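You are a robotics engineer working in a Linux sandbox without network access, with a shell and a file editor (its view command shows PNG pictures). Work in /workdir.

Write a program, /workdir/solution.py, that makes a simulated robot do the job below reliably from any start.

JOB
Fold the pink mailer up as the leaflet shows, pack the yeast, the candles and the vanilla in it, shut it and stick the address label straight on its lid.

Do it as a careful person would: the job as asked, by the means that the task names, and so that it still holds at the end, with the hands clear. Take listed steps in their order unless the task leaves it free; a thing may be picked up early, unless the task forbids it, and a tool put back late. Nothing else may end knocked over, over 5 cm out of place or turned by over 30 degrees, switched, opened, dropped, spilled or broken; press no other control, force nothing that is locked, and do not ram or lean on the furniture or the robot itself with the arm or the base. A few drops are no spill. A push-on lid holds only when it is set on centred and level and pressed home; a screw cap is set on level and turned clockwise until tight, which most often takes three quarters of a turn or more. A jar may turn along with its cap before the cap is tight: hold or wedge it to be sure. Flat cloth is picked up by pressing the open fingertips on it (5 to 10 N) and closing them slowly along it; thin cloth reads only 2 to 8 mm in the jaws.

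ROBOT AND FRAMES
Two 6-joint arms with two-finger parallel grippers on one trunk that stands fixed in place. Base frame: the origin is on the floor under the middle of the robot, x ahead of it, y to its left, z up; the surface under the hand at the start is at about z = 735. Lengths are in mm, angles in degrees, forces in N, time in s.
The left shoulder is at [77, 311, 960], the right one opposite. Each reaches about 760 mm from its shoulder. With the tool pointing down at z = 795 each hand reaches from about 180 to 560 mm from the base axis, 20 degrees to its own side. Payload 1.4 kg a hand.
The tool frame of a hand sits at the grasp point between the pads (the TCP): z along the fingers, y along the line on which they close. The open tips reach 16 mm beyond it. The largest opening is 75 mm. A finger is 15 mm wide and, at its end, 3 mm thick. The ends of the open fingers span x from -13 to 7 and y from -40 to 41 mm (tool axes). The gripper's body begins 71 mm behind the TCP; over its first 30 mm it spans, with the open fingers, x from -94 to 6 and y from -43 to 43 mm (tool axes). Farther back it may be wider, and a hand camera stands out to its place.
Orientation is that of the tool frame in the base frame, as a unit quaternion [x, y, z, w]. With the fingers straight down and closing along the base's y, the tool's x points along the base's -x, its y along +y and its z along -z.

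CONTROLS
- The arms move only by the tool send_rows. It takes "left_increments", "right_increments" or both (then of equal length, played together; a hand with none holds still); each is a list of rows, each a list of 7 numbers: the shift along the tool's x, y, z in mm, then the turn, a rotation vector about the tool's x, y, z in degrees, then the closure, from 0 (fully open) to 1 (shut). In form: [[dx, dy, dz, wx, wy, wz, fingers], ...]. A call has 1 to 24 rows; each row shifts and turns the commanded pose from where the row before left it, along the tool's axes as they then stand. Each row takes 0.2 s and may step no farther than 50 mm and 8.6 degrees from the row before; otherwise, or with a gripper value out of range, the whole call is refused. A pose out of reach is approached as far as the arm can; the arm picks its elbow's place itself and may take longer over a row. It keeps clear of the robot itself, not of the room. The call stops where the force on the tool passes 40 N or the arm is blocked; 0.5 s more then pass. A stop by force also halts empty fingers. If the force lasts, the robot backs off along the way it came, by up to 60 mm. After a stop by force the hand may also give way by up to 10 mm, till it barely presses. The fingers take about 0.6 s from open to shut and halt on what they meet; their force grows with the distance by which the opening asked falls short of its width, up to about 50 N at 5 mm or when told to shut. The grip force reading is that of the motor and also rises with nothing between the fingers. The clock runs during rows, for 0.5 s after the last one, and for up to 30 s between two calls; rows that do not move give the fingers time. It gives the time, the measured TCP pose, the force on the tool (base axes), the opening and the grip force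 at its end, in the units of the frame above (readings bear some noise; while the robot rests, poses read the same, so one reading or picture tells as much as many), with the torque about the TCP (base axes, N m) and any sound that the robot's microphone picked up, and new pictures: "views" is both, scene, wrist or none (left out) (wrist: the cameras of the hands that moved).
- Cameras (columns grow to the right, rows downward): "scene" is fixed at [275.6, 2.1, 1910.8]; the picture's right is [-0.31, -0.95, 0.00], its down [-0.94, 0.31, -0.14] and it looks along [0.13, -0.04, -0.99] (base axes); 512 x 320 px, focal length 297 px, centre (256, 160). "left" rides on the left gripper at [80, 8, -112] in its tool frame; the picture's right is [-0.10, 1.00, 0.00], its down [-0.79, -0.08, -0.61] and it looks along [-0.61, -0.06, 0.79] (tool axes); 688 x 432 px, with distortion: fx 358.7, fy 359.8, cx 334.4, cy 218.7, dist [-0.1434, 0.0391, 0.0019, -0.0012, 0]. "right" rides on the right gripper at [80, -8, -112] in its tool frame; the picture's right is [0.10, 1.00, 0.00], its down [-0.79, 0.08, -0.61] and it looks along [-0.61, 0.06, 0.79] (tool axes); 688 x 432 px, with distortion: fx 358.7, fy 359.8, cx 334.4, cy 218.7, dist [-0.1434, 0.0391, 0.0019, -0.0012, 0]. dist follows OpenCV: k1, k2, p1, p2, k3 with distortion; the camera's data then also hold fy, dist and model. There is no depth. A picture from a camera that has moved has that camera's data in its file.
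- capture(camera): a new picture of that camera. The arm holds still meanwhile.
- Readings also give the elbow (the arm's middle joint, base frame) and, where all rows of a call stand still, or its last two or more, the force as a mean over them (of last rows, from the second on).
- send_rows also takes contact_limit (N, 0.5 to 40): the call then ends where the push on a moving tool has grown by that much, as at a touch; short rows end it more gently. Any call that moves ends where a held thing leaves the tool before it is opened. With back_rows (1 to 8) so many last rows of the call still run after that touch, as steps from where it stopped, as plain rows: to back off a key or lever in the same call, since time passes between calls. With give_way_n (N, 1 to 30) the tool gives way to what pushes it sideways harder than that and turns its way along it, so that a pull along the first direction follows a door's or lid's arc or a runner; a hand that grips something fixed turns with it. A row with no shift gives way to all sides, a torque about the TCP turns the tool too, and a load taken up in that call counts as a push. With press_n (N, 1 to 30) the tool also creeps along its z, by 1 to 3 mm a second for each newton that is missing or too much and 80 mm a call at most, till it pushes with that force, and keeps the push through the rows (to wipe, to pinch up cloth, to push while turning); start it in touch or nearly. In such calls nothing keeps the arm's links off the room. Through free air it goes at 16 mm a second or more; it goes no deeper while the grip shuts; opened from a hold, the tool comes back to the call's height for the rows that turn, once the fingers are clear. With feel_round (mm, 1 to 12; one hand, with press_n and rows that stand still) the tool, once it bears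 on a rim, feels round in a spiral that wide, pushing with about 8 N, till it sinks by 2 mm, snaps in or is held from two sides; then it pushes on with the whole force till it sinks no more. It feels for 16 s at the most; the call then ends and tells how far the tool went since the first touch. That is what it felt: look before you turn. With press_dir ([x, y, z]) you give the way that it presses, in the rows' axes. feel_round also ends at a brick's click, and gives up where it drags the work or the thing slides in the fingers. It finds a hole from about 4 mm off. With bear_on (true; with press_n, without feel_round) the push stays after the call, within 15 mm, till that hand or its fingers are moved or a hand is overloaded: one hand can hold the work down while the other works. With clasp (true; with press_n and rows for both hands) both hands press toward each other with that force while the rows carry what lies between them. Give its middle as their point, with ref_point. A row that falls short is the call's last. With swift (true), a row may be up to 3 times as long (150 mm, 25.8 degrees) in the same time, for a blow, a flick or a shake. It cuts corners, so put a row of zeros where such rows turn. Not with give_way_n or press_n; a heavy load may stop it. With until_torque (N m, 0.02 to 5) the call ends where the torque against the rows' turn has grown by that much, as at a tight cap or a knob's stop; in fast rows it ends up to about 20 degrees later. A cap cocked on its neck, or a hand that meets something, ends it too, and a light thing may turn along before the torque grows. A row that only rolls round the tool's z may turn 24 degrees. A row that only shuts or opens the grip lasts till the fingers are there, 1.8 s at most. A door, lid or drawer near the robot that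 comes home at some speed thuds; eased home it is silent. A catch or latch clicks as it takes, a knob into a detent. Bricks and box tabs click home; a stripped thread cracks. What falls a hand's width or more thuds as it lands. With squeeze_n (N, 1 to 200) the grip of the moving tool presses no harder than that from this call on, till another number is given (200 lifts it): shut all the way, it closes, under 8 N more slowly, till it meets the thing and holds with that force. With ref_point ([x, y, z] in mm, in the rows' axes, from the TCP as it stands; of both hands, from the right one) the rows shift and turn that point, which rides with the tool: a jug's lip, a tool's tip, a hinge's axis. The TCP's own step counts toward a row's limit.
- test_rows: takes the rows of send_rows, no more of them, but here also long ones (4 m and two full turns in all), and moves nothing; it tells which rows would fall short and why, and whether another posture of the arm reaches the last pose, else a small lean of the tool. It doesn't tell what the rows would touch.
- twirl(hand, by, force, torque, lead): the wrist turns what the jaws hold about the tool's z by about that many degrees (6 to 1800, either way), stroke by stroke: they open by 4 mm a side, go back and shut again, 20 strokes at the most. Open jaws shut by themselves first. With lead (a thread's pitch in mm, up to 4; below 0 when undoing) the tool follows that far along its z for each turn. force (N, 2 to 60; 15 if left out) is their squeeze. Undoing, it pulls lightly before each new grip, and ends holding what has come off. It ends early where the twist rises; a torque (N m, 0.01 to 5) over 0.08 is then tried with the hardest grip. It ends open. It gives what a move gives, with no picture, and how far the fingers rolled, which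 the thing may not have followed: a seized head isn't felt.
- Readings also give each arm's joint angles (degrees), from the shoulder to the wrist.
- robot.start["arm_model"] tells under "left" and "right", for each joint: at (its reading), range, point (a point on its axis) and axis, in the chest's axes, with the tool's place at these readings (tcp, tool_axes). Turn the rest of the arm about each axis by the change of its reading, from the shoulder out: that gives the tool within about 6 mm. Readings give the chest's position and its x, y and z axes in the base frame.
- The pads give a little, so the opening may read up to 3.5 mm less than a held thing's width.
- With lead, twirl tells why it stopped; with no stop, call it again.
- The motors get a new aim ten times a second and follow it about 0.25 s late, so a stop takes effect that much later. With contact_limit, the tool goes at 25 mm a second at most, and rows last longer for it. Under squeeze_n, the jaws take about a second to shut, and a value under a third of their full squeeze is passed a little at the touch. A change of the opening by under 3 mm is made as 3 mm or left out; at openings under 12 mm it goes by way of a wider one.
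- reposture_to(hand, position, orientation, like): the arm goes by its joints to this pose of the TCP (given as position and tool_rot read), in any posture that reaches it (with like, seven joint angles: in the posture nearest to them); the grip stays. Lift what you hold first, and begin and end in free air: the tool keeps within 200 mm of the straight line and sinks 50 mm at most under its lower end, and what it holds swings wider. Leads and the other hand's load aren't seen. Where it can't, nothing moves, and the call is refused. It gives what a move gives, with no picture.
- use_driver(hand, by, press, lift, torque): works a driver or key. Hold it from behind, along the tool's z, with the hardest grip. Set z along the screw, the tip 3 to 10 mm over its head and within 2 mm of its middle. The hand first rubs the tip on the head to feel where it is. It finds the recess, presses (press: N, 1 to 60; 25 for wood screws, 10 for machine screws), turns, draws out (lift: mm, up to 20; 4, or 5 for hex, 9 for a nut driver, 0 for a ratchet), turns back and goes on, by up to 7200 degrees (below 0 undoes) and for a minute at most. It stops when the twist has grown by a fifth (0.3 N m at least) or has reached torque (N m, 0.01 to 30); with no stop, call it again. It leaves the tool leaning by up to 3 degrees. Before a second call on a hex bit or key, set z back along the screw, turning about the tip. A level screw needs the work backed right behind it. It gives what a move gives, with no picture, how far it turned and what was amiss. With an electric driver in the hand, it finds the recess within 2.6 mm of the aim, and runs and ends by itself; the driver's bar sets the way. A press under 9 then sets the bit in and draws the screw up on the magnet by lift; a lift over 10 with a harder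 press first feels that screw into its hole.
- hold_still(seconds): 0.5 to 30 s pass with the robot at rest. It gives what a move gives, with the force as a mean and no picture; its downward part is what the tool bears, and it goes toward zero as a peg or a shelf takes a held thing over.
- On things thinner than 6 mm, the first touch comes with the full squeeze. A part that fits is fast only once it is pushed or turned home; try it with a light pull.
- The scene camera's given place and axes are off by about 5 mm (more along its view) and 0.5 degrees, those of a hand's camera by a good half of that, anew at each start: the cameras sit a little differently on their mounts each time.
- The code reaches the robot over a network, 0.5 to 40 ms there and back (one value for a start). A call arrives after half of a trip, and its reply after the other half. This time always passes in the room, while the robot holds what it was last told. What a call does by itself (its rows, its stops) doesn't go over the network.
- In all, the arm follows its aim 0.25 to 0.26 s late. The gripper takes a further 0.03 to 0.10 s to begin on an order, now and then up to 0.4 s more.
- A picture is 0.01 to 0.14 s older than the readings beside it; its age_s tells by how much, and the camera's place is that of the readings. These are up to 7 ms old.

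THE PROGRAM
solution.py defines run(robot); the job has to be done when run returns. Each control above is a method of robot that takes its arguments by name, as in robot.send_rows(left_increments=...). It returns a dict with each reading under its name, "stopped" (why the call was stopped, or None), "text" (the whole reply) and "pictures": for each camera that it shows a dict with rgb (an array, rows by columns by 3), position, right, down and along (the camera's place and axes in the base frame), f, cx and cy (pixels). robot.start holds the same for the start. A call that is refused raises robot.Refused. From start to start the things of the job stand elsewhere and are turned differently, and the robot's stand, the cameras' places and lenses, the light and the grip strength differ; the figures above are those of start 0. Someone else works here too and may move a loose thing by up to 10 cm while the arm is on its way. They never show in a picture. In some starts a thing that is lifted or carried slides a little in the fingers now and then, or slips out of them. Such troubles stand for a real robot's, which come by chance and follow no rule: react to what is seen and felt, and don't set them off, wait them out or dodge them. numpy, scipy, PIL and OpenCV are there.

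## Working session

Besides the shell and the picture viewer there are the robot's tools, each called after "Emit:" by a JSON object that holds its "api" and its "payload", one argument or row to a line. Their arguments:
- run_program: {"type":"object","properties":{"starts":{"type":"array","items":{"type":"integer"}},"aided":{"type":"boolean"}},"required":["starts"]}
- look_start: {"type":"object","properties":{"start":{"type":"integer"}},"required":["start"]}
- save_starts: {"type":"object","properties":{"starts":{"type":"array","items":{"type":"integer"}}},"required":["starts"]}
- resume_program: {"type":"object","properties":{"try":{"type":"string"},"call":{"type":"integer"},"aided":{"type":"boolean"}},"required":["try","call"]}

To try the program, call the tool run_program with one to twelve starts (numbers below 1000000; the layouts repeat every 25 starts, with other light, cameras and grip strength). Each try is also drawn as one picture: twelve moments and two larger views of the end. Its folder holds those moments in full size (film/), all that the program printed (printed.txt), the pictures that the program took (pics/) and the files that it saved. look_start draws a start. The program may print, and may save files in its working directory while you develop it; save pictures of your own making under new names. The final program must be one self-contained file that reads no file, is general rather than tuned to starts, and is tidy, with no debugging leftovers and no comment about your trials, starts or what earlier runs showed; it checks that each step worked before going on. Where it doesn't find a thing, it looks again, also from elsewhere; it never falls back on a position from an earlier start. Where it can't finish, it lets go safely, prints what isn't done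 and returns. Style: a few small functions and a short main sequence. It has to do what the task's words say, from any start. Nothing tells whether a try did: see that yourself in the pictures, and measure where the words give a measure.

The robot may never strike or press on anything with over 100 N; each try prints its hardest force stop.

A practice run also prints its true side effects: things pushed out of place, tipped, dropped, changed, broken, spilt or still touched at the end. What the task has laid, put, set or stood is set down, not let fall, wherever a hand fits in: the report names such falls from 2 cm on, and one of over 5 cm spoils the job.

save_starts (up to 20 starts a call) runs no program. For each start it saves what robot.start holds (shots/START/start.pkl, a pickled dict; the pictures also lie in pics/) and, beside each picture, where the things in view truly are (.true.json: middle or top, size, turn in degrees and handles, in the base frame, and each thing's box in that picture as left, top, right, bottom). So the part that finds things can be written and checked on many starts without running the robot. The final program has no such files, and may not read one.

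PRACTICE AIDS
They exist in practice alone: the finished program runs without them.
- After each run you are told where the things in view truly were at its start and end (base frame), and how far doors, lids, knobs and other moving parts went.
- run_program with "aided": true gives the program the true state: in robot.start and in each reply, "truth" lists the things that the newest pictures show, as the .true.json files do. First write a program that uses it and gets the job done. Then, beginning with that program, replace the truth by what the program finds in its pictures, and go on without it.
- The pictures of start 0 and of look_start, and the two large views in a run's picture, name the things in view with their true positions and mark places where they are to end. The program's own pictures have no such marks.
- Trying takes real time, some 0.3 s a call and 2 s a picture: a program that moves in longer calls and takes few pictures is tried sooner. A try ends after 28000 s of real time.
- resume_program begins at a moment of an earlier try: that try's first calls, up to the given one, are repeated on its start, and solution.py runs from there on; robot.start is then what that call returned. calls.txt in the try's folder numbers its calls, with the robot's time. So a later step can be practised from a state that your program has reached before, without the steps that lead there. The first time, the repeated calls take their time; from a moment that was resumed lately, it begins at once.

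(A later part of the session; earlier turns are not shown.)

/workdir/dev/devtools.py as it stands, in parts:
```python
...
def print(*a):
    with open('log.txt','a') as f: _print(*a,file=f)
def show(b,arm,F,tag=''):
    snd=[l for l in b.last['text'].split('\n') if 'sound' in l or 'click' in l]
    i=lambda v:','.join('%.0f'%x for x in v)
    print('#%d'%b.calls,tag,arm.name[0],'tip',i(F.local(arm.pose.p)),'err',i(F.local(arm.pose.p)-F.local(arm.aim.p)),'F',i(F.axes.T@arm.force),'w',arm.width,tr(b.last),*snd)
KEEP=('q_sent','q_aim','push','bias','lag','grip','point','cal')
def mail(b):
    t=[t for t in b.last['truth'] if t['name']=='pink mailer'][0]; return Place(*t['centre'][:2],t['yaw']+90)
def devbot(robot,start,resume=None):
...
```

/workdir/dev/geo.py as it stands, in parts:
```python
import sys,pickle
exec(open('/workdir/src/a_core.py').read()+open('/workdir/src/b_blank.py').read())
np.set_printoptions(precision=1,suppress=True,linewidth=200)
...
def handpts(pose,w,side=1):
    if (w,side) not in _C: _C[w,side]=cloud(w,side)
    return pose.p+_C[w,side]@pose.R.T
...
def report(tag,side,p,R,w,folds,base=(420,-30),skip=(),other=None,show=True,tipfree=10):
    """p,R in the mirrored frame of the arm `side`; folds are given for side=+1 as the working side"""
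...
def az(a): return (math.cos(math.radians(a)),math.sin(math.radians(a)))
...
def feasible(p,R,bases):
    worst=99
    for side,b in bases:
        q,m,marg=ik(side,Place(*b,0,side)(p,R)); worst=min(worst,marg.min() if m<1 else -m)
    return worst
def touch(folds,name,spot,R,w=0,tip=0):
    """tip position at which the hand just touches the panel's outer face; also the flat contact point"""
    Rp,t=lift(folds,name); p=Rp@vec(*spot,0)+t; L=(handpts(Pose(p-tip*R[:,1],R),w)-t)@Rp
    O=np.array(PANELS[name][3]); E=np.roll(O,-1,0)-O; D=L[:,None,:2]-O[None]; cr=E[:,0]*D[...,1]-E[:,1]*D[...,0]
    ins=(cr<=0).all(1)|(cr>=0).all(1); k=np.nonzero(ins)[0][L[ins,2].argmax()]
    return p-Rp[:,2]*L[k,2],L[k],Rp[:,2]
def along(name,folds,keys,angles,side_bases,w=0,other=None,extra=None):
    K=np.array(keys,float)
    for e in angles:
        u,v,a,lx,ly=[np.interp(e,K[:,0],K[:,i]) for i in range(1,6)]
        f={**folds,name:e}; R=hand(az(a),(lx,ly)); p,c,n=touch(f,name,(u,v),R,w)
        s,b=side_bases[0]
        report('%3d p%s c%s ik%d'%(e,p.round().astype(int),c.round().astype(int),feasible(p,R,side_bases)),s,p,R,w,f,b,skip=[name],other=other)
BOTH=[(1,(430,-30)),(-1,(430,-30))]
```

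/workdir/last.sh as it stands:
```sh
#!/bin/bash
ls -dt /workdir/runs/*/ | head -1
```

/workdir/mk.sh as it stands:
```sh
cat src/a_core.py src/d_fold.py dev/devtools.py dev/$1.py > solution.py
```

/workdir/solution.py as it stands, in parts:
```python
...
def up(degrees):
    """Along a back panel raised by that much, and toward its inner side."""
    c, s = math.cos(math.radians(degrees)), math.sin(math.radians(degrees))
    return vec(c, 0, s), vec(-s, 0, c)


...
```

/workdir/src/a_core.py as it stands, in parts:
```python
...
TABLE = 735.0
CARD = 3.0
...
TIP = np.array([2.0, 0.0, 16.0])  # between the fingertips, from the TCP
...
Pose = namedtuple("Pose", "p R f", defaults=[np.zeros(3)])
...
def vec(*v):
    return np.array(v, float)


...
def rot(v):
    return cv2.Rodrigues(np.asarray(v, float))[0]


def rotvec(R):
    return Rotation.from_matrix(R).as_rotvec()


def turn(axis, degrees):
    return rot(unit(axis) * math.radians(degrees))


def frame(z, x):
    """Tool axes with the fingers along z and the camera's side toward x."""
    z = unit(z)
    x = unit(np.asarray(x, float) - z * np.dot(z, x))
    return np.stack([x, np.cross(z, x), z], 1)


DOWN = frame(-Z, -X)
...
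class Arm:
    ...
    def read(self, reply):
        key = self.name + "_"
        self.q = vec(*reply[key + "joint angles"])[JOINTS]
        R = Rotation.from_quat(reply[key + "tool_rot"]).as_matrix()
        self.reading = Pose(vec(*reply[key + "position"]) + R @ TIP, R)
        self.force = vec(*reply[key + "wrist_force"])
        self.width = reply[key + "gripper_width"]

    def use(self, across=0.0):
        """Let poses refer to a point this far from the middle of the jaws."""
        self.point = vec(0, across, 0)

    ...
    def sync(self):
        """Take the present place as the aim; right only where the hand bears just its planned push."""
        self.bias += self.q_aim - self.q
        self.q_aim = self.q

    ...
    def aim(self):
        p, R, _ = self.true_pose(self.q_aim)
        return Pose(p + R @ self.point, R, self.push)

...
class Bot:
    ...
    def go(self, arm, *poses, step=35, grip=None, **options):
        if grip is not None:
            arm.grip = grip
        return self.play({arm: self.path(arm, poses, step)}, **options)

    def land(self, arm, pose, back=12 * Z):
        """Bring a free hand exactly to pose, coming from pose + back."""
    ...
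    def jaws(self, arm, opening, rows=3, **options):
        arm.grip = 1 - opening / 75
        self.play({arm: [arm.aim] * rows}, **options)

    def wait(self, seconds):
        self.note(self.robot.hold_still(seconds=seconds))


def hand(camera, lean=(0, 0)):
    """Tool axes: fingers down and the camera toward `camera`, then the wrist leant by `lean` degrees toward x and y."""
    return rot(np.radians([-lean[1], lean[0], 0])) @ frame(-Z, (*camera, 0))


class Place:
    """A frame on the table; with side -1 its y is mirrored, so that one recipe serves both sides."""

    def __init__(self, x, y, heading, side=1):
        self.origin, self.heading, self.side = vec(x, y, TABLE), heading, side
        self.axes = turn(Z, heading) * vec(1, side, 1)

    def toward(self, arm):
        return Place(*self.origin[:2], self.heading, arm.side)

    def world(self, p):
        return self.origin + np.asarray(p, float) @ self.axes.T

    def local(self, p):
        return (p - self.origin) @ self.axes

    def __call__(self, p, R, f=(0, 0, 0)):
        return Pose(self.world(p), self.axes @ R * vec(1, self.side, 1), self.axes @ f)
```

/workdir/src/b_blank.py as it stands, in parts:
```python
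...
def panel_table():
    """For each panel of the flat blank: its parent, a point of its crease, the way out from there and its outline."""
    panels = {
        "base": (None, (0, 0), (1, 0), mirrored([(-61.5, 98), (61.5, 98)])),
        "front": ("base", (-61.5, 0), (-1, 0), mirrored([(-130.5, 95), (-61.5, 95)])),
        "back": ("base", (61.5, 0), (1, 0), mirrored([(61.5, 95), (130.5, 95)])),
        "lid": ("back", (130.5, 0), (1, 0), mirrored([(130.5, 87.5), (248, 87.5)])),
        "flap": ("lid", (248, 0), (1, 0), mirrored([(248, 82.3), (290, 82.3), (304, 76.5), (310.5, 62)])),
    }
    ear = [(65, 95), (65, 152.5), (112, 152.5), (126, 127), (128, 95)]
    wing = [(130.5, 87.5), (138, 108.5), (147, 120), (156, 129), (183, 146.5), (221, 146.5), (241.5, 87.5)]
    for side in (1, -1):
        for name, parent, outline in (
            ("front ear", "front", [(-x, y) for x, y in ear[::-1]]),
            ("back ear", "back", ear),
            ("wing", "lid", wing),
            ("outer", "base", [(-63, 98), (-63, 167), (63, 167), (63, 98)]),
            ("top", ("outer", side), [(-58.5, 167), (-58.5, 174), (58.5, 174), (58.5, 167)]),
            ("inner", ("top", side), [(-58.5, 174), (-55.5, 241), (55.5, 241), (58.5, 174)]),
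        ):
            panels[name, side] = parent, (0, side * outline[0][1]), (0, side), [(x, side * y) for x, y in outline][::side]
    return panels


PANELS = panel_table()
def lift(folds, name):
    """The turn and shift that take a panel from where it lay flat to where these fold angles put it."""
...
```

```bash
cd /workdir && python3 - <<'EOF'
import re
s=open('src/a_core.py').read()
a=s.index('def hand(camera'); b=s.index('class Place')
s=s[:a]+'''def hand(camera, ahead=0, outward=0):
    """Tool axes: fingers down with the camera at that bearing, then the wrist leant so many degrees toward x and y."""
    return rot(np.radians([-outward, ahead, 0])) @ frame(-Z, turn(Z, camera) @ X)


'''+s[b:]
open('src/a_core.py','w').write(s)
s=open('dev/geo.py').read()
s=s.replace("R=hand(az(a),(lx,ly)); p,c,n=touch(f,name,(u,v),R,w)","R=hand(a,lx,ly); p,c,n=touch(f,name,(u,v),R,w); Rp,t=lift(f,name); off=-((p-t)@Rp)[2]")
s=s.replace("'%3d p%s c%s ik%d'%(e,","'%3d off %.0f p%s c%s ik%d'%(e,off,").replace("f={**folds,name:e};","f={**folds,(extra or name):e};")
open('dev/geo.py','w').write(s)
EOF
cat > tmp/t1.py <<'EOF'
exec(open('/workdir/dev/geo.py').read())
def holder(spot,R): return handpts(Pose(vec(*spot,3),R),0)*[1,-1,1]
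print('lid'); along('flap',{'lid':8},[(15,270,60,180,-35,45),(90,270,60,180,-12,50),(133,270,60,180,0,50)],(15,30,45,70,90,110,133),[(-1,(386,-30)),(-1,(350,-30)),(-1,(430,-30))],extra='back')
print('front'); H=holder((30,25),hand(90,0,35))
report('H',1,(30,25,3),hand(90,0,35),0,{'back':42,'front':138},(430,-30),skip=['base'])
along('front',{'back':42},[(15,-112,60,90,-20,25),(100,-110,60,90,-22,25),(138,-110,60,90,-12,25)],(15,30,45,70,90,110,138),[(-1,(430,-30))],other=H)
H=holder((0,10),hand(90,0,35)); report('H',1,(0,10,3),hand(90,0,35),0,{'back':90,'front':90,('outer',1):90,('top',1):90,('inner',1):90},(430,-30),skip=['base'])
A=(0,25,55,90,120,145)
print('bear');along(('back ear',1),{'back':82,'front':78},[(0,90,140,195,5,50),(90,90,137,220,-25,42),(145,90,137,240,-38,28)],A[-2:],BOTH,other=H)
print('fear');along(('front ear',1),{'back':82,'front':82,('back ear',1):85},[(0,-85,137,110,-25,25),(145,-85,137,110,0,40)],A,BOTH,other=H)
print('flap');F={'back':80,'front':80,('back ear',1):85,('front ear',1):85}
along(('inner',1),{**F,('inner',1):22},[(0,0,226,180,-20,25),(60,0,224,180,-22,20),(90,0,224,180,-25,10)],(0,15,30,60,90),BOTH,other=H,extra=('outer',1))
for e,ly in((30,10),(60,10),(90,15),(120,15),(150,8),(180,0)):
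    f={**F,('outer',1):90,('top',1):e/2,('inner',1):e/2}; Rp,t=lift(f,('inner',1)); p=Rp@vec(0,224,-1.5)+t; R=hand(180,-25,ly); w=min(72,round(103-p[1]) if e>=90 else 72)
    c=p+vec(0,1,0)@R[:,1]*R[:,1]*w/2
    report('%d p%s w%d ik%d'%(e,p.round(),w,feasible(c,R,BOTH)),1,c,R,w,f,(430,-30),skip=[('inner',1),('outer',1),('top',1)],other=H)
EOF
time python3 tmp/t1.py
```

```text
lid
 15 off 86 p[291  60  -7] c[272  81  86] ik-23 miss 0 q [ 8 80 46  4 54 24] marg 38@1 wrist [ 589 -262  885] table:-8 wing+:0 lid:4
 30 off 84 p[284  60  54] c[278  78  84] ik-33 miss 0 q [ 8 75 41 19 52 23] marg 38@2 wrist [ 599 -267  950] wing+:0 lid:28 back ear+:51
 45 off 51 p[236  60 130] c[290  81  51] ik-7 miss 0 q [ 8 57 57 25 50 23] marg 47@4 wrist [ 569 -271 1028] lid:35 wing+:41 back ear+:108
 70 off 24 p[139  60 198] c[301  77  24] ik43 miss 0 q [ 9 36 79 32 46 22] marg 44@4 wrist [ 501 -277 1096] lid:28 wing+:36 back:140
 90 off 7 p[ 50  60 210] c[303  76   7] ik41 miss 0 q [10 21 98 33 44 21] marg 41@4 wrist [ 437 -280 1106] lid:24 wing+:35 back:140
110 off 5 p[-22  60 192] c[269  62   5] ik40 miss 0 q [ 12  13 114  31  43  21] marg 40@4 wrist [ 386 -279 1088] lid:21 wing+:34 back:135
133 off 4 p[-90  60 144] c[272  62   4] ik36 miss 0 q [ 14  10 130  23  42  21] marg 39@4 wrist [ 342 -278 1037] lid:16 wing+:28 back ear+:111
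front
H miss 0 q [ 31  52  84  23  60 -54] marg 58@4 wrist [460  98 965] table:8 front:13 back:26
 15 off 110 p[-139   60  -93] c[-129   21  110] ik27 miss 0 q [ 46  49 148 -50  87 -43] marg 27@2 wrist [ 206 -150  869] table:-89 front ear+:12 outer+:61
 30 off 38 p[-125   60   -8] c[-130   83   38] ik25 miss 0 q [ 44  24 150 -27  87 -45] marg 25@2 wrist [ 219 -150  954] table:-3 front ear+:10 base:61
 45 off 20 p[-112   60   21] c[-129   77   20] ik27 miss 0 q [ 43  17 147 -17  86 -46] marg 27@2 wrist [ 231 -150  982] front ear+:17 table:25 base:55
 70 off 7 p[-86  60  45] c[-129   65    7] ik33 miss 0 q [ 39  14 142 -10  84 -49] marg 33@2 wrist [ 254 -149 1005] front ear+:20 table:49 base:54
 90 off 3 p[-66  60  50] c[-110   64    3] ik36 miss 0 q [ 37  16 138  -7  83 -51] marg 36@2 wrist [ 272 -149 1009] front ear+:21 base:53 table:54
110 off 3 p[-49  60  49] c[-110   64    3] ik42 miss 0 q [ 34  19 133  -3  81 -53] marg 42@2 wrist [ 299 -150 1011] front ear+:23 other:40 base:50
138 off 3 p[-28  60  37] c[-112   64    3] ik54 miss 0 q [ 30  26 121   8  75 -57] marg 54@2 wrist [ 350 -151 1008] other:9 front ear+:26 base:39
H miss 0 q [ 34  48  92  18  62 -50] marg 59@4 wrist [430  83 965] table:8 front:15 back:15
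bear
120 off 3 p[27 78 35] c[ 92 140   3] ik39 miss 0 q [ 20  38 126 -30  70  79] marg 39@5 wrist [365 213 933] wing+:18 front ear+:26 back:29
145 off 2 p[39 63 33] c[ 92 141   2] ik29 miss 0 q [ 25  39 127 -34  81  88] marg 29@5 wrist [348 178 931] wing+:14 back:20 front ear+:26
fear
  0 off 11 p[-77 137  23] c[-122  126   11] ik24 miss 0 q [ 34  19 144 -19  84 -34] marg 30@2 wrist [263 169 982] front:24 table:27 outer+:29
 25 off 16 p[-63 141  25] c[-121  134   16] ik30 miss 0 q [ 29  20 139 -12  77 -37] marg 35@2 wrist [295 184 987] front:23 outer+:28 table:29
 55 off 14 p[-39 131  28] c[-114  144   14] ik41 miss 0 q [ 26  25 129  -3  70 -39] marg 46@2 wrist [340 189 991] front:27 outer+:30 table:33
 90 off 11 p[-23 108  31] c[-116  138   11] ik53 miss 0 q [ 25  31 117   6  64 -39] marg 57@2 wrist [382 180 992] back ear+:22 outer+:32 front:33
120 off 6 p[-25  81  30] c[-116  145    6] ik54 miss 0 q [ 26  35 111  11  59 -37] marg 57@4 wrist [403 165 987] back ear+:21 other:23 front:23
145 off 3 p[-37  63  29] c[-90 143   3] ik50 miss 0 q [ 28  37 109  12  55 -36] marg 53@4 wrist [409 158 979] front:10 other:15 back ear+:26
flap
  0 off 33 p[  0 235 -11] c[ -9 241  33] ik53 miss 0 q [  3  37 121  -2  66   7] marg 53@2 wrist [392 310 947] table:-7 top+:60 outer+:67
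 15 off 18 p[  0 224  36] c[-13 239  18] ik54 miss 0 q [  5  28 121   6  69   9] marg 54@2 wrist [390 294 996] table:40 top+:55 outer+:62
 30 off 11 p[  0 205  72] c[  6 240  11] ik56 miss 0 q [  9  23 119  12  71  13] marg 56@2 wrist [ 387  270 1033] top+:55 outer+:62 wing+:65
 60 off 3 p[  0 148 116] c[ -9 236   3] ik59 miss 0 q [ 19  19 112  20  79  22] marg 63@2 wrist [ 383  203 1081] top+:55 wing+:58 outer+:62
 90 off 3 p[  0  84 126] c[ -4 224   3] ik60 miss 0 q [ 33  24 101  28  95  31] marg 60@3 wrist [ 369   97 1098] flap:38 other:49 lid:50
30 p[  0.  74. 122.] w72 ik62 miss 0 q [ 29  22 105  25  93  29] marg 63@3 wrist [ 370  122 1089] flap:37 other:38 lid:46
60 p[  0.  53. 104.] w72 ik62 miss 0 q [ 32  26 104  22  95  31] marg 65@3 wrist [ 370  101 1071] other:15 flap:33 lid:35
90 p[ 0. 43. 78.] w60 ik59 miss 0 q [ 32  29 107  13  90  32] marg 67@2 wrist [ 371  105 1039] other:5 back ear+:8 front ear+:14
120 p[ 0. 47. 52.] w56 ik57 miss 0 q [ 32  32 110   8  90  32] marg 65@2 wrist [ 371  107 1013] back ear+:0 other:5 front ear+:5
150 p[ 0. 64. 31.] w39 ik58 miss 0 q [ 33  35 107  11  97  32] marg 67@2 wrist [ 369   87 1002] back ear+:1 front ear+:3 other:14
180 p[ 0. 88. 21.] w15 ik61 miss 0 q [ 35  38 104  16 104  32] marg 71@2 wrist [368  65 997] back ear+:2 front ear+:2 other:18
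real	0m0.995s
user	0m1.086s
sys	0m0.067s
```

```bash
cd /workdir && cat > src/d_fold.py <<'EOF'


def rise(bot, arm, height=170):
    """Take the load off a hand and lift it straight up."""
    p, R, _ = arm.aim
    arm.bias *= 0
    bot.go(arm, Pose(p + 6 * Z, R), Pose(vec(p[0], p[1], max(p[2] + 10, TABLE + height)), R))


def park(bot, arm):
    rise(bot, arm)
    arm.use()
    bot.go(arm, Pose(vec(330, arm.side * 340, TABLE + 200), DOWN))


def hold(bot, arm, box, spot, R, force=20, height=130):
    """Press the mailer to the table with closed fingers."""
    arm.use()
    side, at = box.toward(arm), vec(*spot, CARD)
    bot.go(arm, side(at + height * Z, R), side(at + 10 * Z, R), grip=1)
    bot.go(arm, side(at, R), side(at, R, -force * Z), step=5)


def crease(bot, arm, box, hinge, out, length, R, angle, squeeze):
    """Break a flat panel's crease: one finger presses by the hinge, the other grips the free edge, and the hand rolls."""
    side, out = box.toward(arm), vec(*out, 0)
    axis, press = np.cross(out, Z), -23 * Z
    inner = -arm.side * np.sign(R[:, 1] @ out)
    opening = min(75, length + 6)
    pivot, level = vec(*hinge, CARD) + out * (length - opening), turn(axis, -2.5) @ R
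    arm.use(inner * (opening / 2 + 3))
    bot.go(arm, side(pivot + 100 * Z, level), grip=1 - opening / 75)
    bot.land(arm, side(pivot + 8 * Z, level))
    bot.go(arm, side(pivot, level), side(pivot, level, press), step=4)
    bot.jaws(arm, length - 9, rows=5, squeeze_n=10)
    show(bot, arm, side, 'pinched')
    arm.use(inner * (arm.width / 2 + 4.5))
    pivot[:2] = side.local(arm.aim.p)[:2]
    bot.go(arm, side(pivot, turn(axis, 2) @ R, press), step=3)
    rolled = turn(axis, angle) @ R
    bot.go(arm, side(pivot, rolled, press), step=4, squeeze_n=squeeze)
    bot.wait(2)
    show(bot, arm, side, 'rolled')
    held = arm.width > length - 8
    bot.go(arm, side(pivot + 3 * Z, rolled), step=5)
    bot.go(arm, side(pivot + 3 * Z - 25 * rolled[:, 2], rolled), step=8, grip=1 - min(75, length + 5) / 75, squeeze_n=200)
    bot.go(arm, side(pivot + 110 * Z, R))
    arm.use()
    return held


# How a fingertip pushes each panel round. A row gives, for one angle of the fold: the tip's place on the flat
# blank and its distance behind the panel, the hand's bearing and leans, the push, and the jaws' opening.
STROKES = {
    "back": [(10, 284, 60, 28, 180, -33, 45, 0.3, 0), (45, 274, 60, 28, 180, -28, 46, 1.2, 0),
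             (70, 272, 60, 16, 180, -20, 48, 1.3, 0), (90, 270, 60, 7, 180, -12, 50, 1.3, 0), (140, 270, 60, 4, 180, 0, 50, 1.4, 0)],
    "front": [(12, -128, 60, 12, 90, -20, 25, 0, 0), (22, -126, 60, 15, 90, -20, 25, 0.5, 0), (45, -119, 60, 12, 90, -20, 25, 3.5, 0),
              (70, -111, 60, 7, 90, -21, 25, 4, 0), (90, -110, 60, 3.5, 90, -22, 25, 4.5, 0), (140, -110, 60, 3, 90, -12, 25, 6, 0)],
    "back ear": [(-15, 90, 140, 5, 195, 5, 50, 0, 0), (20, 90, 139, 4, 200, -2, 48, 2, 0),
                 (90, 90, 137, 4, 220, -25, 42, 2, 0), (150, 90, 137, 2, 240, -38, 28, 2, 0)],
    "front ear": [(-15, -85, 137, 11, 110, -25, 25, 0, 0), (25, -85, 137, 14, 110, -21, 28, 2, 0),
                  (90, -85, 137, 10, 110, -10, 34, 2, 0), (150, -85, 137, 3, 110, 0, 40, 2, 0)],
    "side": [(14, 0, 237, 12, 180, -20, 25, 0, 0), (22, 0, 234, 16, 180, -20, 25, 0.3, 0), (52, 0, 226, 10, 180, -21, 22, 1.2, 0),
             (82, 0, 224, 4, 180, -22, 15, 1.3, 0), (97, 0, 224, 4, 180, -25, 10, 1.3, 70), (112, 0, 224, 4, 180, -25, 10, 1.5, 70),
             (150, 0, 224, 3, 180, -25, 10, 3, 70), (180, 0, 224, 1, 180, -25, 15, 3, 62), (210, 0, 224, 0, 180, -25, 15, 3, 56),
             (240, 0, 224, 0, 180, -25, 8, 2, 39), (270, 0, 224, 0, 180, -25, 0, 0, 12)],
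}


def stroke_pose(side, name, folds, angle):
    """The hand's pose and opening at one angle of a stroke."""
    keys = np.array(STROKES[name])
    u, v, behind, bearing, ahead, outward, push, opening = (np.interp(angle, keys[:, 0], k) for k in keys.T[1:])
    if name == "back":
        R, t = lift({"back": angle, "lid": min(8, angle / 6)}, "flap")
    elif name == "side":
        outer = np.clip(angle - 22, 0, 90)
        top = max(0, angle - outer - 22) * 90 / 158
        R, t = lift({("outer", 1): outer, ("top", 1): top, ("inner", 1): angle - outer - top}, ("inner", 1))
    else:
        panel = name if name in PANELS else (name, 1)
        R, t = lift({**folds, panel: angle}, panel)
    tool = hand(bearing, ahead, outward)
    tip = R @ vec(u, v, -behind) + t + tool[:, 1] * np.sign(tool[1, 1]) * opening / 2
    tip[2] = max(tip[2], 4)
    return side(tip, tool, push * R[:, 2]), opening


def stroke(bot, arm, box, name, folds, start, top, away):
    """Come in from `away` and push a panel round from start to top degrees."""
    side = box.toward(arm)
    arm.use()
    p, R, _ = stroke_pose(side, name, folds, start)[0]
    near = p + side.axes @ away
    bot.go(arm, Pose(vec(*near[:2], max(near[2] + 40, TABLE + 130)), R), Pose(near, R), grip=1)
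    bot.go(arm, Pose(p, R), step=10)
    arm.sync()
    for angle in [*np.linspace(start, top, round((top - start) / 13) + 1)[1:], top, top]:
        pose, opening = stroke_pose(side, name, folds, angle)
        bot.go(arm, pose, step=12, grip=1 - opening / 75)
        arm.sync()
        show(bot, arm, side, '%s %d' % (name, angle), pose)


def relax(bot, arm, box, name, folds, top, away):
    """Let a panel spring back gently and leave it."""
    side = box.toward(arm)
    angles = np.linspace(top, 0.7 * (top - 20) - 15, 7)[1:]
    poses = [stroke_pose(side, name, folds, angle)[0] for angle in angles]
    arm.bias *= 0
    bot.go(arm, *[Pose(p, R, f * share) for (p, R, f), share in zip(poses, (0.8, 0.6, 0.4, 0.2, 0, 0))], step=12)
    bot.go(arm, Pose(poses[-1].p + side.axes @ away, poses[-1].R))
    show(bot, arm, side, name + ' left')
EOF
python3 - <<'EOF'
s=open('/workdir/dev/devtools.py').read()
s=s.replace("def show(b,arm,F,tag=''):","def show(b,arm,F,tag='',aim=None):").replace("F.local(arm.aim.p))","F.local((aim or arm.aim).p))")
open('/workdir/dev/devtools.py','w').write(s)
EOF
echo 'cat src/a_core.py src/b_blank.py src/d_fold.py dev/devtools.py dev/$1.py > solution.py' > mk.sh
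cat > dev/e12.py <<'EOF'
def run(robot):
    b=devbot(robot,17,resume='022_start17'); L,R=b.arms
    park(b,R)
    p,Rr,f=L.aim; b.go(L,Pose(p+44*X,Rr,f+8*X),step=5); b.go(L,Pose(p+44*X,Rr,f),step=5); show(b,L,mail(b),'dragged')
    park(b,L)
    crease(b,R,mail(b),(-61.5,60),(-1,0),69,hand(90,0,0),42,20)
    rise(b,R); show(b,R,mail(b))
    hold(b,L,mail(b),(32,30),hand(90,0,35))
    M=mail(b)
    stroke(b,R,M,'front',{},12,138,vec(-20,0,0)); b.wait(5); relax(b,R,M,'front',{},138,vec(-15,0,20))
    rise(b,R); rise(b,L)
    hold(b,L,mail(b),(-5,150),hand(180,0,40))
    M=mail(b)
    stroke(b,R,M,'back',{},35,136,vec(0,45,6)); b.wait(5); relax(b,R,M,'back',{},136,vec(0,60,20))
EOF
sh mk.sh e12
```

```text
(no output)
```

Emit:
{"api": "resume_program", "payload": {
  "try": "022_start17",
  "call": 48,
  "aided": true
}}

```text
start 17: the program crashed; ended at 147 s after 13 calls; force stops 0; side effects: mo box is still touched; mo box front is still touched; picture: runs/024_start17/film.png
truly, at the start (base frame, mm): pink mailer middle [386.0, -38.0, 736.0], turned -91.0 degrees; yeast middle [507.0, 184.0, 745.0], turned 140.0 degrees; pink mailer inside top [390.0, -38.0, 738.0], turned -91.0 degrees; candles middle [479.0, 285.0, 744.0], turned 82.0 degrees; vanilla middle [474.0, 392.0, 744.0], turned 102.0 degrees; address label middle [432.0, -404.0, 810.0], turned -98.0 degrees; pink mailer left inner wall middle [389.0, 170.0, 736.0], turned to 0.0 degrees (shut 90.0, open 0.0); pink mailer left wall top middle [388.0, 133.0, 736.0], turned to 0.0 degrees (shut 90.0, open 0.0); pink mailer left outer wall middle [388.0, 95.0, 736.0], turned to 0.0 degrees (shut 90.0, open 0.0); pink mailer left front ear middle [293.0, 86.0, 736.0],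 turned to -0.0 degrees (shut 90.0, open 0.0); pink mailer left back ear middle [482.0, 83.0, 736.0], turned to 0.0 degrees (shut 90.0, open 0.0); label feeder middle [472.0, -409.0, 772.0], turned -98.0 degrees; pink mailer left lid wing middle [578.0, 72.0, 736.0], turned to 0.0 degrees (shut 90.0, open 0.0); pink mailer front wall middle [290.0, -37.0, 736.0], turned to 0.0 degrees (shut 90.0, open 0.0); pink mailer back wall middle [482.0, -40.0, 736.0], turned to -0.0 degrees (shut 90.0, open 0.0); pink mailer right inner wall middle [383.0, -246.0, 736.0], turned to 0.0 degrees (shut 90.0, open 0.0)
truly, at the end (base frame, mm): pink mailer middle [415.0, -37.0, 737.0], turned -89.0 degrees; yeast middle [511.0, 185.0, 745.0], turned 140.0 degrees; pink mailer inside top [419.0, -37.0, 738.0], turned -89.0 degrees; candles middle [479.0, 285.0, 744.0], turned 82.0 degrees; vanilla middle [474.0, 392.0, 744.0], turned 102.0 degrees; address label middle [432.0, -404.0, 810.0], turned -98.0 degrees; pink mailer front wall middle [319.0, -39.0, 739.0], turned to 4.4 degrees (shut 90.0, open 0.0); pink mailer right front ear middle [323.0, -161.0, 739.0], turned to 0.2 degrees (shut 90.0, open 0.0); pink mailer right outer wall middle [418.0, -170.0, 737.0], turned to 0.0 degrees (shut 90.0, open 0.0); pink mailer right wall top middle [419.0, -208.0, 737.0], turned to 0.3 degrees (shut 90.0, open 0.0); pink mailer right inner wall middle [419.0, -243.0, 749.0], turned to 20.9 degrees (shut 90.0, open 0.0); pink mailer left front ear middle [318.0, 84.0, 739.0], turned to 0.3 degrees (shut 90.0, open 0.0); pink mailer back wall middle [503.0, -35.0, 758.0], turned to 38.8 degrees (shut 90.0, open 0.0); pink mailer right back ear middle [505.0, -157.0, 757.0], turned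 to 0.2 degrees (shut 90.0, open 0.0); pink mailer left outer wall middle [412.0, 96.0, 737.0], turned to 0.0 degrees (shut 90.0, open 0.0); pink mailer left wall top middle [411.0, 134.0, 737.0], turned to 0.5 degrees (shut 90.0, open 0.0)
truly, parts that move: pink mailer left inner wall turns from 90 (shut) to 0 (open) degrees: 0 at the start, 0 to 20.7 on the way, 20.6 at the end; pink mailer left wall top turns from 90 (shut) to 0 (open) degrees: 0 at the start, 0 to 0.5 on the way, 0.5 at the end; pink mailer left outer wall turns from 90 (shut) to 0 (open) degrees: 0 at the start, 0 to 0.4 on the way, 0 at the end; pink mailer left front ear turns from 90 (shut) to 0 (open) degrees: -0 at the start, -0 to 0.3 on the way, 0.3 at the end; pink mailer left back ear turns from 90 (shut) to 0 (open) degrees: 0 at the start, 0 to 0 on the way, -0 at the end; pink mailer left lid wing turns from 90 (shut) to 0 (open) degrees: 0 at the start, 0 to 0 on the way, -0 at the end; pink mailer front wall turns from 90 (shut) to 0 (open) degrees: 0 at the start, 0 to 4.4 on the way, 4.4 at the end; pink mailer back wall turns from 90 (shut) to 0 (open) degrees: -0 at the start, -0 to 92.2 on the way, 38.8 at the end
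Traceback (most recent call last):
  File "solution.py", line 469, in run
    crease(b,R,mail(b),(-61.5,60),(-1,0),69,hand(90,0,0),42,20)
    ~~~~~~^^^^^^^^^^^^^^^^^^^^^^^^^^^^^^^^^^^^^^^^^^^^^^^^^^^^^
  File "solution.py", line 348, in crease
    bot.go(arm, side(pivot, rolled, press), step=4, squeeze_n=squeeze)
    ~~~~~~^^^^^^^^^^^^^^^^^^^^^^^^^^^^^^^^^^^^^^^^^^^^^^^^^^^^^^^^^^^^
  File "solution.py", line 219, in go
    return self.play({arm: self.path(arm, poses, step)}, **options)
           ~~~~~~~~~^^^^^^^^^^^^^^^^^^^^^^^^^^^^^^^^^^^^^^^^^^^^^^^
  File "solution.py", line 194, in play
    rows = {arm: arm.rows(poses) for arm, poses in paths.items()}
                 ~~~~~~~~^^^^^^^
  File "solution.py", line 165, in rows
    raise Failed(f"the {self.name} hand does not reach {pose.p.round()}")
<run_path>.Failed: the right hand does not reach [359. -98. 738.]
```

```bash
cd /workdir && ./last.sh; cat $(./last.sh)/log.txt
```

```text
/workdir/runs/024_start17/
resume 115.3 115.3
#52 dragged l tip 14,9,6 err -6,-0,3 F -2,1,24 w 0.0 M415,-37,736 y1 t0 B=39
#60 pinched r tip -54,63,7 err 2,3,4 F -2,1,29 w 68.8 M415,-37,737 y1 t0 B=39 Ri=21
```

```bash
cd /workdir && cat > tmp/t1.py <<'EOF'
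exec(open('/workdir/dev/geo.py').read())
for bx in(380,410,440):
  for y in(60,0,-60):
    o=[]
    for lean in(0,10,20,30):
        best=0
        for a in range(20,70,2):
            R=turn(np.cross(-X,Z),a)@hand(90,0,lean); c=vec(-58,y,3)+R[:,1]*np.sign(-R[0,1])*38
            if feasible(c,R,[(-1,(bx,-30))])>6: best=a
        o.append(best)
    print(bx,y,o)
EOF
python3 tmp/t1.py
```

```text
380 60 [38, 44, 48, 52]
380 0 [34, 40, 46, 52]
380 -60 [28, 36, 44, 52]
410 60 [34, 38, 44, 48]
410 0 [30, 36, 42, 48]
410 -60 [22, 32, 38, 46]
440 60 [30, 34, 38, 42]
440 0 [26, 32, 38, 42]
440 -60 [0, 26, 34, 42]
```

```bash
cd /workdir && cat > dev/e13.py <<'EOF'
import re
def run(robot):
    b=devbot(robot,17); L,R=b.arms
    def rowsto(poses):
        a=Pose(R.reading.p-R.reading.R@TIP,R.reading.R); out=[]
        for c in poses:
            c=Pose(c.p-c.R@TIP,c.R); out.append([*map(float,a.R.T@(c.p-a.p)),*map(float,np.degrees(rotvec(a.R.T@c.R))),0]); a=c
        return out
    first=True
    for z in(690,740,800,900):
      for Rr in((90,0,0),(90,0,20),(90,-20,25),(180,-25,0),(180,-45,0)):
        o=[]
        for y in(-250,-100,0,100):
            s=Place(0,0,0,-1); xs=np.arange(420,185,-10)
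            r=robot.test_rows(right_increments=rowsto([s((x,-y,z-TABLE),hand(*Rr)) for x in xs]))
            t=r['text']
            if first and 'short' in t: print(t[:600]); first=False
            m=re.findall(r'row (\d+): ([^;]*);',t)
            m=[(int(i),w) for i,w in m if int(i)>1]
            o.append('%d%s'%(xs[m[0][0]-1],'B' if 'body' in m[0][1] else m[0][1][:14]) if m else '-')
        print(z,Rr,*o)
EOF
sh mk.sh e13
```

```text
(no output)
```

Emit:
{"api": "run_program", "payload": {
  "starts": [17],
  "aided": true
}}

```text
start 17: the program ran to its end; ended at 2 s after 80 calls; force stops 0; side effects: none; picture: runs/025_start17/film.png
truly, at the start (base frame, mm): pink mailer middle [386.0, -38.0, 736.0], turned -91.0 degrees; yeast middle [507.0, 184.0, 745.0], turned 140.0 degrees; pink mailer inside top [390.0, -38.0, 738.0], turned -91.0 degrees; candles middle [479.0, 285.0, 744.0], turned 82.0 degrees; vanilla middle [474.0, 392.0, 744.0], turned 102.0 degrees; address label middle [432.0, -404.0, 810.0], turned -98.0 degrees; pink mailer left inner wall middle [389.0, 170.0, 736.0], turned to 0.0 degrees (shut 90.0, open 0.0); pink mailer left wall top middle [388.0, 133.0, 736.0], turned to 0.0 degrees (shut 90.0, open 0.0); pink mailer left outer wall middle [388.0, 95.0, 736.0], turned to 0.0 degrees (shut 90.0, open 0.0); pink mailer left front ear middle [293.0, 86.0, 736.0], turned to -0.0 degrees (shut 90.0, open 0.0); pink mailer left back ear middle [482.0, 83.0, 736.0], turned to 0.0 degrees (shut 90.0, open 0.0); label feeder middle [472.0, -409.0, 772.0], turned -98.0 degrees; pink mailer left lid wing middle [578.0, 72.0, 736.0], turned to 0.0 degrees (shut 90.0, open 0.0); pink mailer front wall middle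 [290.0, -37.0, 736.0], turned to 0.0 degrees (shut 90.0, open 0.0); pink mailer back wall middle [482.0, -40.0, 736.0], turned to -0.0 degrees (shut 90.0, open 0.0); pink mailer right inner wall middle [383.0, -246.0, 736.0], turned to 0.0 degrees (shut 90.0, open 0.0)
truly, at the end (base frame, mm): pink mailer middle [386.0, -38.0, 736.0], turned -91.0 degrees; yeast middle [507.0, 184.0, 745.0], turned 140.0 degrees; pink mailer inside top [390.0, -38.0, 738.0], turned -91.0 degrees; candles middle [479.0, 285.0, 744.0], turned 82.0 degrees; vanilla middle [474.0, 392.0, 744.0], turned 102.0 degrees; address label middle [432.0, -404.0, 810.0], turned -98.0 degrees; pink mailer left inner wall middle [389.0, 170.0, 736.0], turned to 0.0 degrees (shut 90.0, open 0.0); pink mailer left wall top middle [388.0, 133.0, 736.0], turned to 0.0 degrees (shut 90.0, open 0.0); pink mailer left outer wall middle [388.0, 95.0, 736.0], turned to 0.0 degrees (shut 90.0, open 0.0); pink mailer left front ear middle [293.0, 86.0, 736.0], turned to -0.0 degrees (shut 90.0, open 0.0); pink mailer left back ear middle [482.0, 83.0, 736.0], turned to 0.0 degrees (shut 90.0, open 0.0); label feeder middle [472.0, -409.0, 772.0], turned -98.0 degrees; pink mailer left lid wing middle [578.0, 72.0, 736.0], turned to 0.0 degrees (shut 90.0, open 0.0); pink mailer front wall middle [290.0, -37.0, 736.0], turned to 0.0 degrees (shut 90.0, open 0.0); pink mailer back wall middle [482.0, -40.0, 736.0], turned to -0.0 degrees (shut 90.0, open 0.0); pink mailer right inner wall middle [383.0, -246.0, 736.0], turned to 0.0 degrees (shut 90.0, open 0.0)
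truly, parts that move: pink mailer left inner wall turns from 90 (shut) to 0 (open) degrees: 0 at the start, 0 to 0 on the way, 0 at the end; pink mailer left wall top turns from 90 (shut) to 0 (open) degrees: 0 at the start, 0 to 0 on the way, 0 at the end; pink mailer left outer wall turns from 90 (shut) to 0 (open) degrees: 0 at the start, 0 to 0 on the way, 0 at the end; pink mailer left front ear turns from 90 (shut) to 0 (open) degrees: -0 at the start, -0 to -0 on the way, -0 at the end; pink mailer left back ear turns from 90 (shut) to 0 (open) degrees: 0 at the start, 0 to 0 on the way, 0 at the end; pink mailer left lid wing turns from 90 (shut) to 0 (open) degrees: 0 at the start, 0 to 0 on the way, 0 at the end; pink mailer front wall turns from 90 (shut) to 0 (open) degrees: 0 at the start, 0 to 0 on the way, 0 at the end; pink mailer back wall turns from 90 (shut) to 0 (open) degrees: -0 at the start, -0 to -0 on the way, -0 at the end
```

```bash
cd /workdir && cat $(./last.sh)/log.txt
```

```text
right hand would fall short: row 23, 24 (row 23: the arm would meet the robot's body; short by 6.0 mm and 0.0 degrees; no clear posture reaches the last pose from here; it does with the tool turned by [-11.0, 11.0, 0.0] degrees about the base axes)
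690 (90, 0, 0) 200B 200B 200B -
690 (90, 0, 20) 220B 220B 220B 220B
690 (90, -20, 25) 250B 250B 250B 250B
690 (180, -25, 0) 290B 300B 300B 390the arm would 
690 (180, -45, 0) 290joint 4 at its 290B 290B 290B
740 (90, 0, 0) 220B 220B 220B -
740 (90, 0, 20) 220B 220B 220B 390the arm would 
740 (90, -20, 25) 250joint 3 at its 250B 250B 250B
740 (180, -25, 0) 310B 310B 310B -
740 (180, -45, 0) 320B 320B 320B -
800 (90, 0, 0) 210B 210B 210B -
800 (90, 0, 20) 220B 220B 220B -
800 (90, -20, 25) 240B 240B 240B -
800 (180, -25, 0) 240B 190B 190B -
800 (180, -45, 0) 330B 330B 330B -
900 (90, 0, 0) - - - -
900 (90, 0, 20) - - - -
900 (90, -20, 25) 200B - - -
900 (180, -25, 0) 250B - - -
900 (180, -45, 0) 280B - - -
```

```bash
cd /workdir
python3 - <<'EOF'
s=open('/workdir/dev/e12.py').read().split('\n')
s=[s[0],s[1].replace('022','024')]+s[4:]
open('/workdir/dev/e12.py','w').write('\n'.join(s).replace("hand(90,0,0),42","hand(90,0,18),41"))
EOF
sh mk.sh e12
```

```text
(no output)
```

Emit:
{"api": "resume_program", "payload": {
  "try": "024_start17",
  "call": 52,
  "aided": true
}}

```text
start 17: the program crashed; ended at 155 s after 12 calls; force stops 0; side effects: none; picture: runs/026_start17/film.png
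truly, at the start (base frame, mm): pink mailer middle [386.0, -38.0, 736.0], turned -91.0 degrees; yeast middle [507.0, 184.0, 745.0], turned 140.0 degrees; pink mailer inside top [390.0, -38.0, 738.0], turned -91.0 degrees; candles middle [479.0, 285.0, 744.0], turned 82.0 degrees; vanilla middle [474.0, 392.0, 744.0], turned 102.0 degrees; address label middle [432.0, -404.0, 810.0], turned -98.0 degrees; pink mailer left inner wall middle [389.0, 170.0, 736.0], turned to 0.0 degrees (shut 90.0, open 0.0); pink mailer left wall top middle [388.0, 133.0, 736.0], turned to 0.0 degrees (shut 90.0, open 0.0); pink mailer left outer wall middle [388.0, 95.0, 736.0], turned to 0.0 degrees (shut 90.0, open 0.0); pink mailer left front ear middle [293.0, 86.0, 736.0], turned to -0.0 degrees (shut 90.0, open 0.0); pink mailer left back ear middle [482.0, 83.0, 736.0], turned to 0.0 degrees (shut 90.0, open 0.0); label feeder middle [472.0, -409.0, 772.0], turned -98.0 degrees; pink mailer left lid wing middle [578.0, 72.0, 736.0], turned to 0.0 degrees (shut 90.0, open 0.0); pink mailer front wall middle [290.0, -37.0, 736.0], turned to 0.0 degrees (shut 90.0, open 0.0); pink mailer back wall middle [482.0, -40.0, 736.0], turned to -0.0 degrees (shut 90.0, open 0.0); pink mailer right inner wall middle [383.0, -246.0, 736.0], turned to 0.0 degrees (shut 90.0, open 0.0)
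truly, at the end (base frame, mm): pink mailer middle [416.0, -37.0, 737.0], turned -88.0 degrees; yeast middle [511.0, 185.0, 745.0], turned 140.0 degrees; pink mailer inside top [420.0, -37.0, 738.0], turned -88.0 degrees; candles middle [479.0, 285.0, 744.0], turned 82.0 degrees; vanilla middle [474.0, 392.0, 744.0], turned 102.0 degrees; address label middle [432.0, -404.0, 810.0], turned -98.0 degrees; pink mailer right front ear middle [327.0, -162.0, 748.0], turned to 0.2 degrees (shut 90.0, open 0.0); pink mailer front wall middle [322.0, -40.0, 748.0], turned to 20.0 degrees (shut 90.0, open 0.0); pink mailer right outer wall middle [420.0, -170.0, 737.0], turned to 0.0 degrees (shut 90.0, open 0.0); pink mailer right inner wall middle [422.0, -243.0, 749.0], turned to 20.9 degrees (shut 90.0, open 0.0); pink mailer right back ear middle [507.0, -157.0, 757.0], turned to 0.2 degrees (shut 90.0, open 0.0); pink mailer back wall middle [505.0, -35.0, 758.0], turned to 38.8 degrees (shut 90.0, open 0.0); pink mailer left front ear middle [320.0, 83.0, 748.0], turned to 0.3 degrees (shut 90.0, open 0.0); pink mailer left outer wall middle [413.0, 96.0, 737.0], turned to 0.0 degrees (shut 90.0, open 0.0); pink mailer right lid wing middle [582.0, -145.0, 817.0], turned to -0.0 degrees (shut 90.0, open 0.0); pink mailer left back ear middle [500.0, 88.0, 757.0], turned to -0.0 degrees (shut 90.0, open 0.0)
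truly, parts that move: pink mailer left inner wall turns from 90 (shut) to 0 (open) degrees: 0 at the start, 0 to 20.6 on the way, 20.6 at the end; pink mailer left wall top turns from 90 (shut) to 0 (open) degrees: 0 at the start, 0 to 0.5 on the way, 0.5 at the end; pink mailer left outer wall turns from 90 (shut) to 0 (open) degrees: 0 at the start, 0 to 0.2 on the way, 0 at the end; pink mailer left front ear turns from 90 (shut) to 0 (open) degrees: -0 at the start, -0 to 0.3 on the way, 0.3 at the end; pink mailer left back ear turns from 90 (shut) to 0 (open) degrees: 0 at the start, 0 to 0 on the way, -0 at the end; pink mailer left lid wing turns from 90 (shut) to 0 (open) degrees: 0 at the start, 0 to 0 on the way, -0 at the end; pink mailer front wall turns from 90 (shut) to 0 (open) degrees: 0 at the start, 0 to 43.1 on the way, 20 at the end; pink mailer back wall turns from 90 (shut) to 0 (open) degrees: -0 at the start, -0 to 42.2 on the way, 38.8 at the end
Traceback (most recent call last):
  File "solution.py", line 467, in run
    crease(b,R,mail(b),(-61.5,60),(-1,0),69,hand(90,0,18),41,20)
    ~~~~~~^^^^^^^^^^^^^^^^^^^^^^^^^^^^^^^^^^^^^^^^^^^^^^^^^^^^^^
  File "solution.py", line 353, in crease
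    bot.go(arm, side(pivot + 3 * Z - 25 * rolled[:, 2], rolled), step=8, grip=1 - min(75, length + 5) / 75, squeeze_n=200)
    ~~~~~~^^^^^^^^^^^^^^^^^^^^^^^^^^^^^^^^^^^^^^^^^^^^^^^^^^^^^^^^^^^^^^^^^^^^^^^^^^^^^^^^^^^^^^^^^^^^^^^^^^^^^^^^^^^^^^^^
  File "solution.py", line 219, in go
    return self.play({arm: self.path(arm, poses, step)}, **options)
           ~~~~~~~~~^^^^^^^^^^^^^^^^^^^^^^^^^^^^^^^^^^^^^^^^^^^^^^^
  File "solution.py", line 194, in play
    rows = {arm: arm.rows(poses) for arm, poses in paths.items()}
                 ~~~~~~~~^^^^^^^
  File "solution.py", line 165, in rows
    raise Failed(f"the {self.name} hand does not reach {pose.p.round()}")
<run_path>.Failed: the right hand does not reach [ 372. -104.  754.]
```

```bash
cd /workdir && ./last.sh; cat $(./last.sh)/log.txt
```

```text
/workdir/runs/026_start17/
resume 122.9 122.9
#60 pinched r tip -57,65,4 err -2,5,1 F 1,-0,25 w 70.6 M415,-37,737 y1 t0 B=39 Ri=21
#63 rolled r tip -60,63,7 err -4,3,4 F -2,-1,24 w 64.4 M415,-37,737 y1 t0 B=39 F=43 Ri=21
```

```bash
cd /workdir && python3 - <<'EOF'
s=open('src/d_fold.py').read()
s=s.replace("""    bot.go(arm, side(pivot + 3 * Z, rolled), step=5)
""","""    rolled = turn(axis, 0.7 * (angle - 14)) @ R
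    bot.go(arm, side(pivot, rolled, press), side(pivot + 3 * Z, rolled), step=5)
""")
open('src/d_fold.py','w').write(s)
s=open('dev/e12.py').read().split('\n')
s=[s[0],s[1].replace('024','026')]+s[4:]
open('dev/e12.py','w').write('\n'.join(s).replace("    rise(b,R); show(b,R,mail(b))","    p,Rr,_=R.aim; b.go(R,Pose(p+30*Z,turn(Y,-20)@Rr),grip=0,squeeze_n=200); rise(b,R); R.use(); show(b,R,mail(b))"))
EOF
sh mk.sh e12; cat dev/e12.py
```

```text
def run(robot):
    b=devbot(robot,17,resume='026_start17'); L,R=b.arms
    p,Rr,_=R.aim; b.go(R,Pose(p+30*Z,turn(Y,-20)@Rr),grip=0,squeeze_n=200); rise(b,R); R.use(); show(b,R,mail(b))
    hold(b,L,mail(b),(32,30),hand(90,0,35))
    M=mail(b)
    stroke(b,R,M,'front',{},12,138,vec(-20,0,0)); b.wait(5); relax(b,R,M,'front',{},138,vec(-15,0,20))
    rise(b,R); rise(b,L)
    hold(b,L,mail(b),(-5,150),hand(180,0,40))
    M=mail(b)
    stroke(b,R,M,'back',{},35,136,vec(0,45,6)); b.wait(5); relax(b,R,M,'back',{},136,vec(0,60,20))
```

Emit:
{"api": "resume_program", "payload": {
  "try": "026_start17",
  "call": 64,
  "aided": true
}}

```text
start 17: the program crashed; ended at 198 s after 25 calls; force stops 0; side effects: mo box left side is still touched; picture: runs/027_start17/film.png
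truly, at the start (base frame, mm): pink mailer middle [386.0, -38.0, 736.0], turned -91.0 degrees; yeast middle [507.0, 184.0, 745.0], turned 140.0 degrees; pink mailer inside top [390.0, -38.0, 738.0], turned -91.0 degrees; candles middle [479.0, 285.0, 744.0], turned 82.0 degrees; vanilla middle [474.0, 392.0, 744.0], turned 102.0 degrees; address label middle [432.0, -404.0, 810.0], turned -98.0 degrees; pink mailer left inner wall middle [389.0, 170.0, 736.0], turned to 0.0 degrees (shut 90.0, open 0.0); pink mailer left wall top middle [388.0, 133.0, 736.0], turned to 0.0 degrees (shut 90.0, open 0.0); pink mailer left outer wall middle [388.0, 95.0, 736.0], turned to 0.0 degrees (shut 90.0, open 0.0); pink mailer left front ear middle [293.0, 86.0, 736.0], turned to -0.0 degrees (shut 90.0, open 0.0); pink mailer left back ear middle [482.0, 83.0, 736.0], turned to 0.0 degrees (shut 90.0, open 0.0); label feeder middle [472.0, -409.0, 772.0], turned -98.0 degrees; pink mailer left lid wing middle [578.0, 72.0, 736.0], turned to 0.0 degrees (shut 90.0, open 0.0); pink mailer front wall middle [290.0, -37.0, 736.0], turned to 0.0 degrees (shut 90.0, open 0.0); pink mailer back wall middle [482.0, -40.0, 736.0], turned to -0.0 degrees (shut 90.0, open 0.0); pink mailer right inner wall middle [383.0, -246.0, 736.0], turned to 0.0 degrees (shut 90.0, open 0.0)
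truly, at the end (base frame, mm): pink mailer middle [421.0, -37.0, 736.0], turned -87.0 degrees; yeast middle [511.0, 185.0, 745.0], turned 140.0 degrees; pink mailer inside top [425.0, -37.0, 738.0], turned -87.0 degrees; candles middle [479.0, 285.0, 744.0], turned 82.0 degrees; vanilla middle [474.0, 392.0, 744.0], turned 102.0 degrees; address label middle [432.0, -404.0, 810.0], turned -98.0 degrees; pink mailer left wall top middle [411.0, 134.0, 736.0], turned to 0.4 degrees (shut 90.0, open 0.0); pink mailer left outer wall middle [413.0, 96.0, 736.0], turned to -0.0 degrees (shut 90.0, open 0.0); pink mailer left inner wall middle [409.0, 169.0, 749.0], turned to 20.6 degrees (shut 90.0, open 0.0); pink mailer left front ear middle [346.0, 82.0, 769.0], turned to -1.2 degrees (shut 90.0, open 0.0); pink mailer left back ear middle [501.0, 91.0, 757.0], turned to -0.0 degrees (shut 90.0, open 0.0); pink mailer front wall middle [353.0, -41.0, 770.0], turned to 79.2 degrees (shut 90.0, open 0.0); pink mailer right front ear middle [360.0, -163.0, 769.0], turned to -1.2 degrees (shut 90.0, open 0.0); pink mailer back wall middle [509.0, -32.0, 758.0], turned to 38.9 degrees (shut 90.0, open 0.0); pink mailer left lid wing middle [577.0, 85.0, 817.0], turned to -0.0 degrees (shut 90.0, open 0.0); pink mailer right outer wall middle [429.0, -170.0, 736.0], turned to -0.0 degrees (shut 90.0, open 0.0)
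truly, parts that move: pink mailer left inner wall turns from 90 (shut) to 0 (open) degrees: 0 at the start, 0 to 20.6 on the way, 20.6 at the end; pink mailer left wall top turns from 90 (shut) to 0 (open) degrees: 0 at the start, 0 to 0.5 on the way, 0.4 at the end; pink mailer left outer wall turns from 90 (shut) to 0 (open) degrees: 0 at the start, 0 to 0.2 on the way, -0 at the end; pink mailer left front ear turns from 90 (shut) to 0 (open) degrees: -0 at the start, -2.4 to 0.3 on the way, -1.2 at the end; pink mailer left back ear turns from 90 (shut) to 0 (open) degrees: 0 at the start, 0 to 0 on the way, -0 at the end; pink mailer left lid wing turns from 90 (shut) to 0 (open) degrees: 0 at the start, 0 to 0 on the way, -0 at the end; pink mailer front wall turns from 90 (shut) to 0 (open) degrees: 0 at the start, 0 to 135.6 on the way, 79.2 at the end; pink mailer back wall turns from 90 (shut) to 0 (open) degrees: -0 at the start, -0 to 42.2 on the way, 38.9 at the end
Traceback (most recent call last):
  File "solution.py", line 474, in run
    stroke(b,R,M,'back',{},35,136,vec(0,45,6)); b.wait(5); relax(b,R,M,'back',{},136,vec(0,60,20))
    ~~~~~~^^^^^^^^^^^^^^^^^^^^^^^^^^^^^^^^^^^^
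  File "solution.py", line 403, in stroke
    bot.go(arm, Pose(vec(*near[:2], max(near[2] + 40, TABLE + 130)), R), Pose(near, R), grip=1)
    ~~~~~~^^^^^^^^^^^^^^^^^^^^^^^^^^^^^^^^^^^^^^^^^^^^^^^^^^^^^^^^^^^^^^^^^^^^^^^^^^^^^^^^^^^^^
  File "solution.py", line 219, in go
    return self.play({arm: self.path(arm, poses, step)}, **options)
           ~~~~~~~~~^^^^^^^^^^^^^^^^^^^^^^^^^^^^^^^^^^^^^^^^^^^^^^^
  File "solution.py", line 194, in play
    rows = {arm: arm.rows(poses) for arm, poses in paths.items()}
                 ~~~~~~~~^^^^^^^
  File "solution.py", line 165, in rows
    raise Failed(f"the {self.name} hand does not reach {pose.p.round()}")
<run_path>.Failed: the right hand does not reach [ 674. -129.  895.]
```

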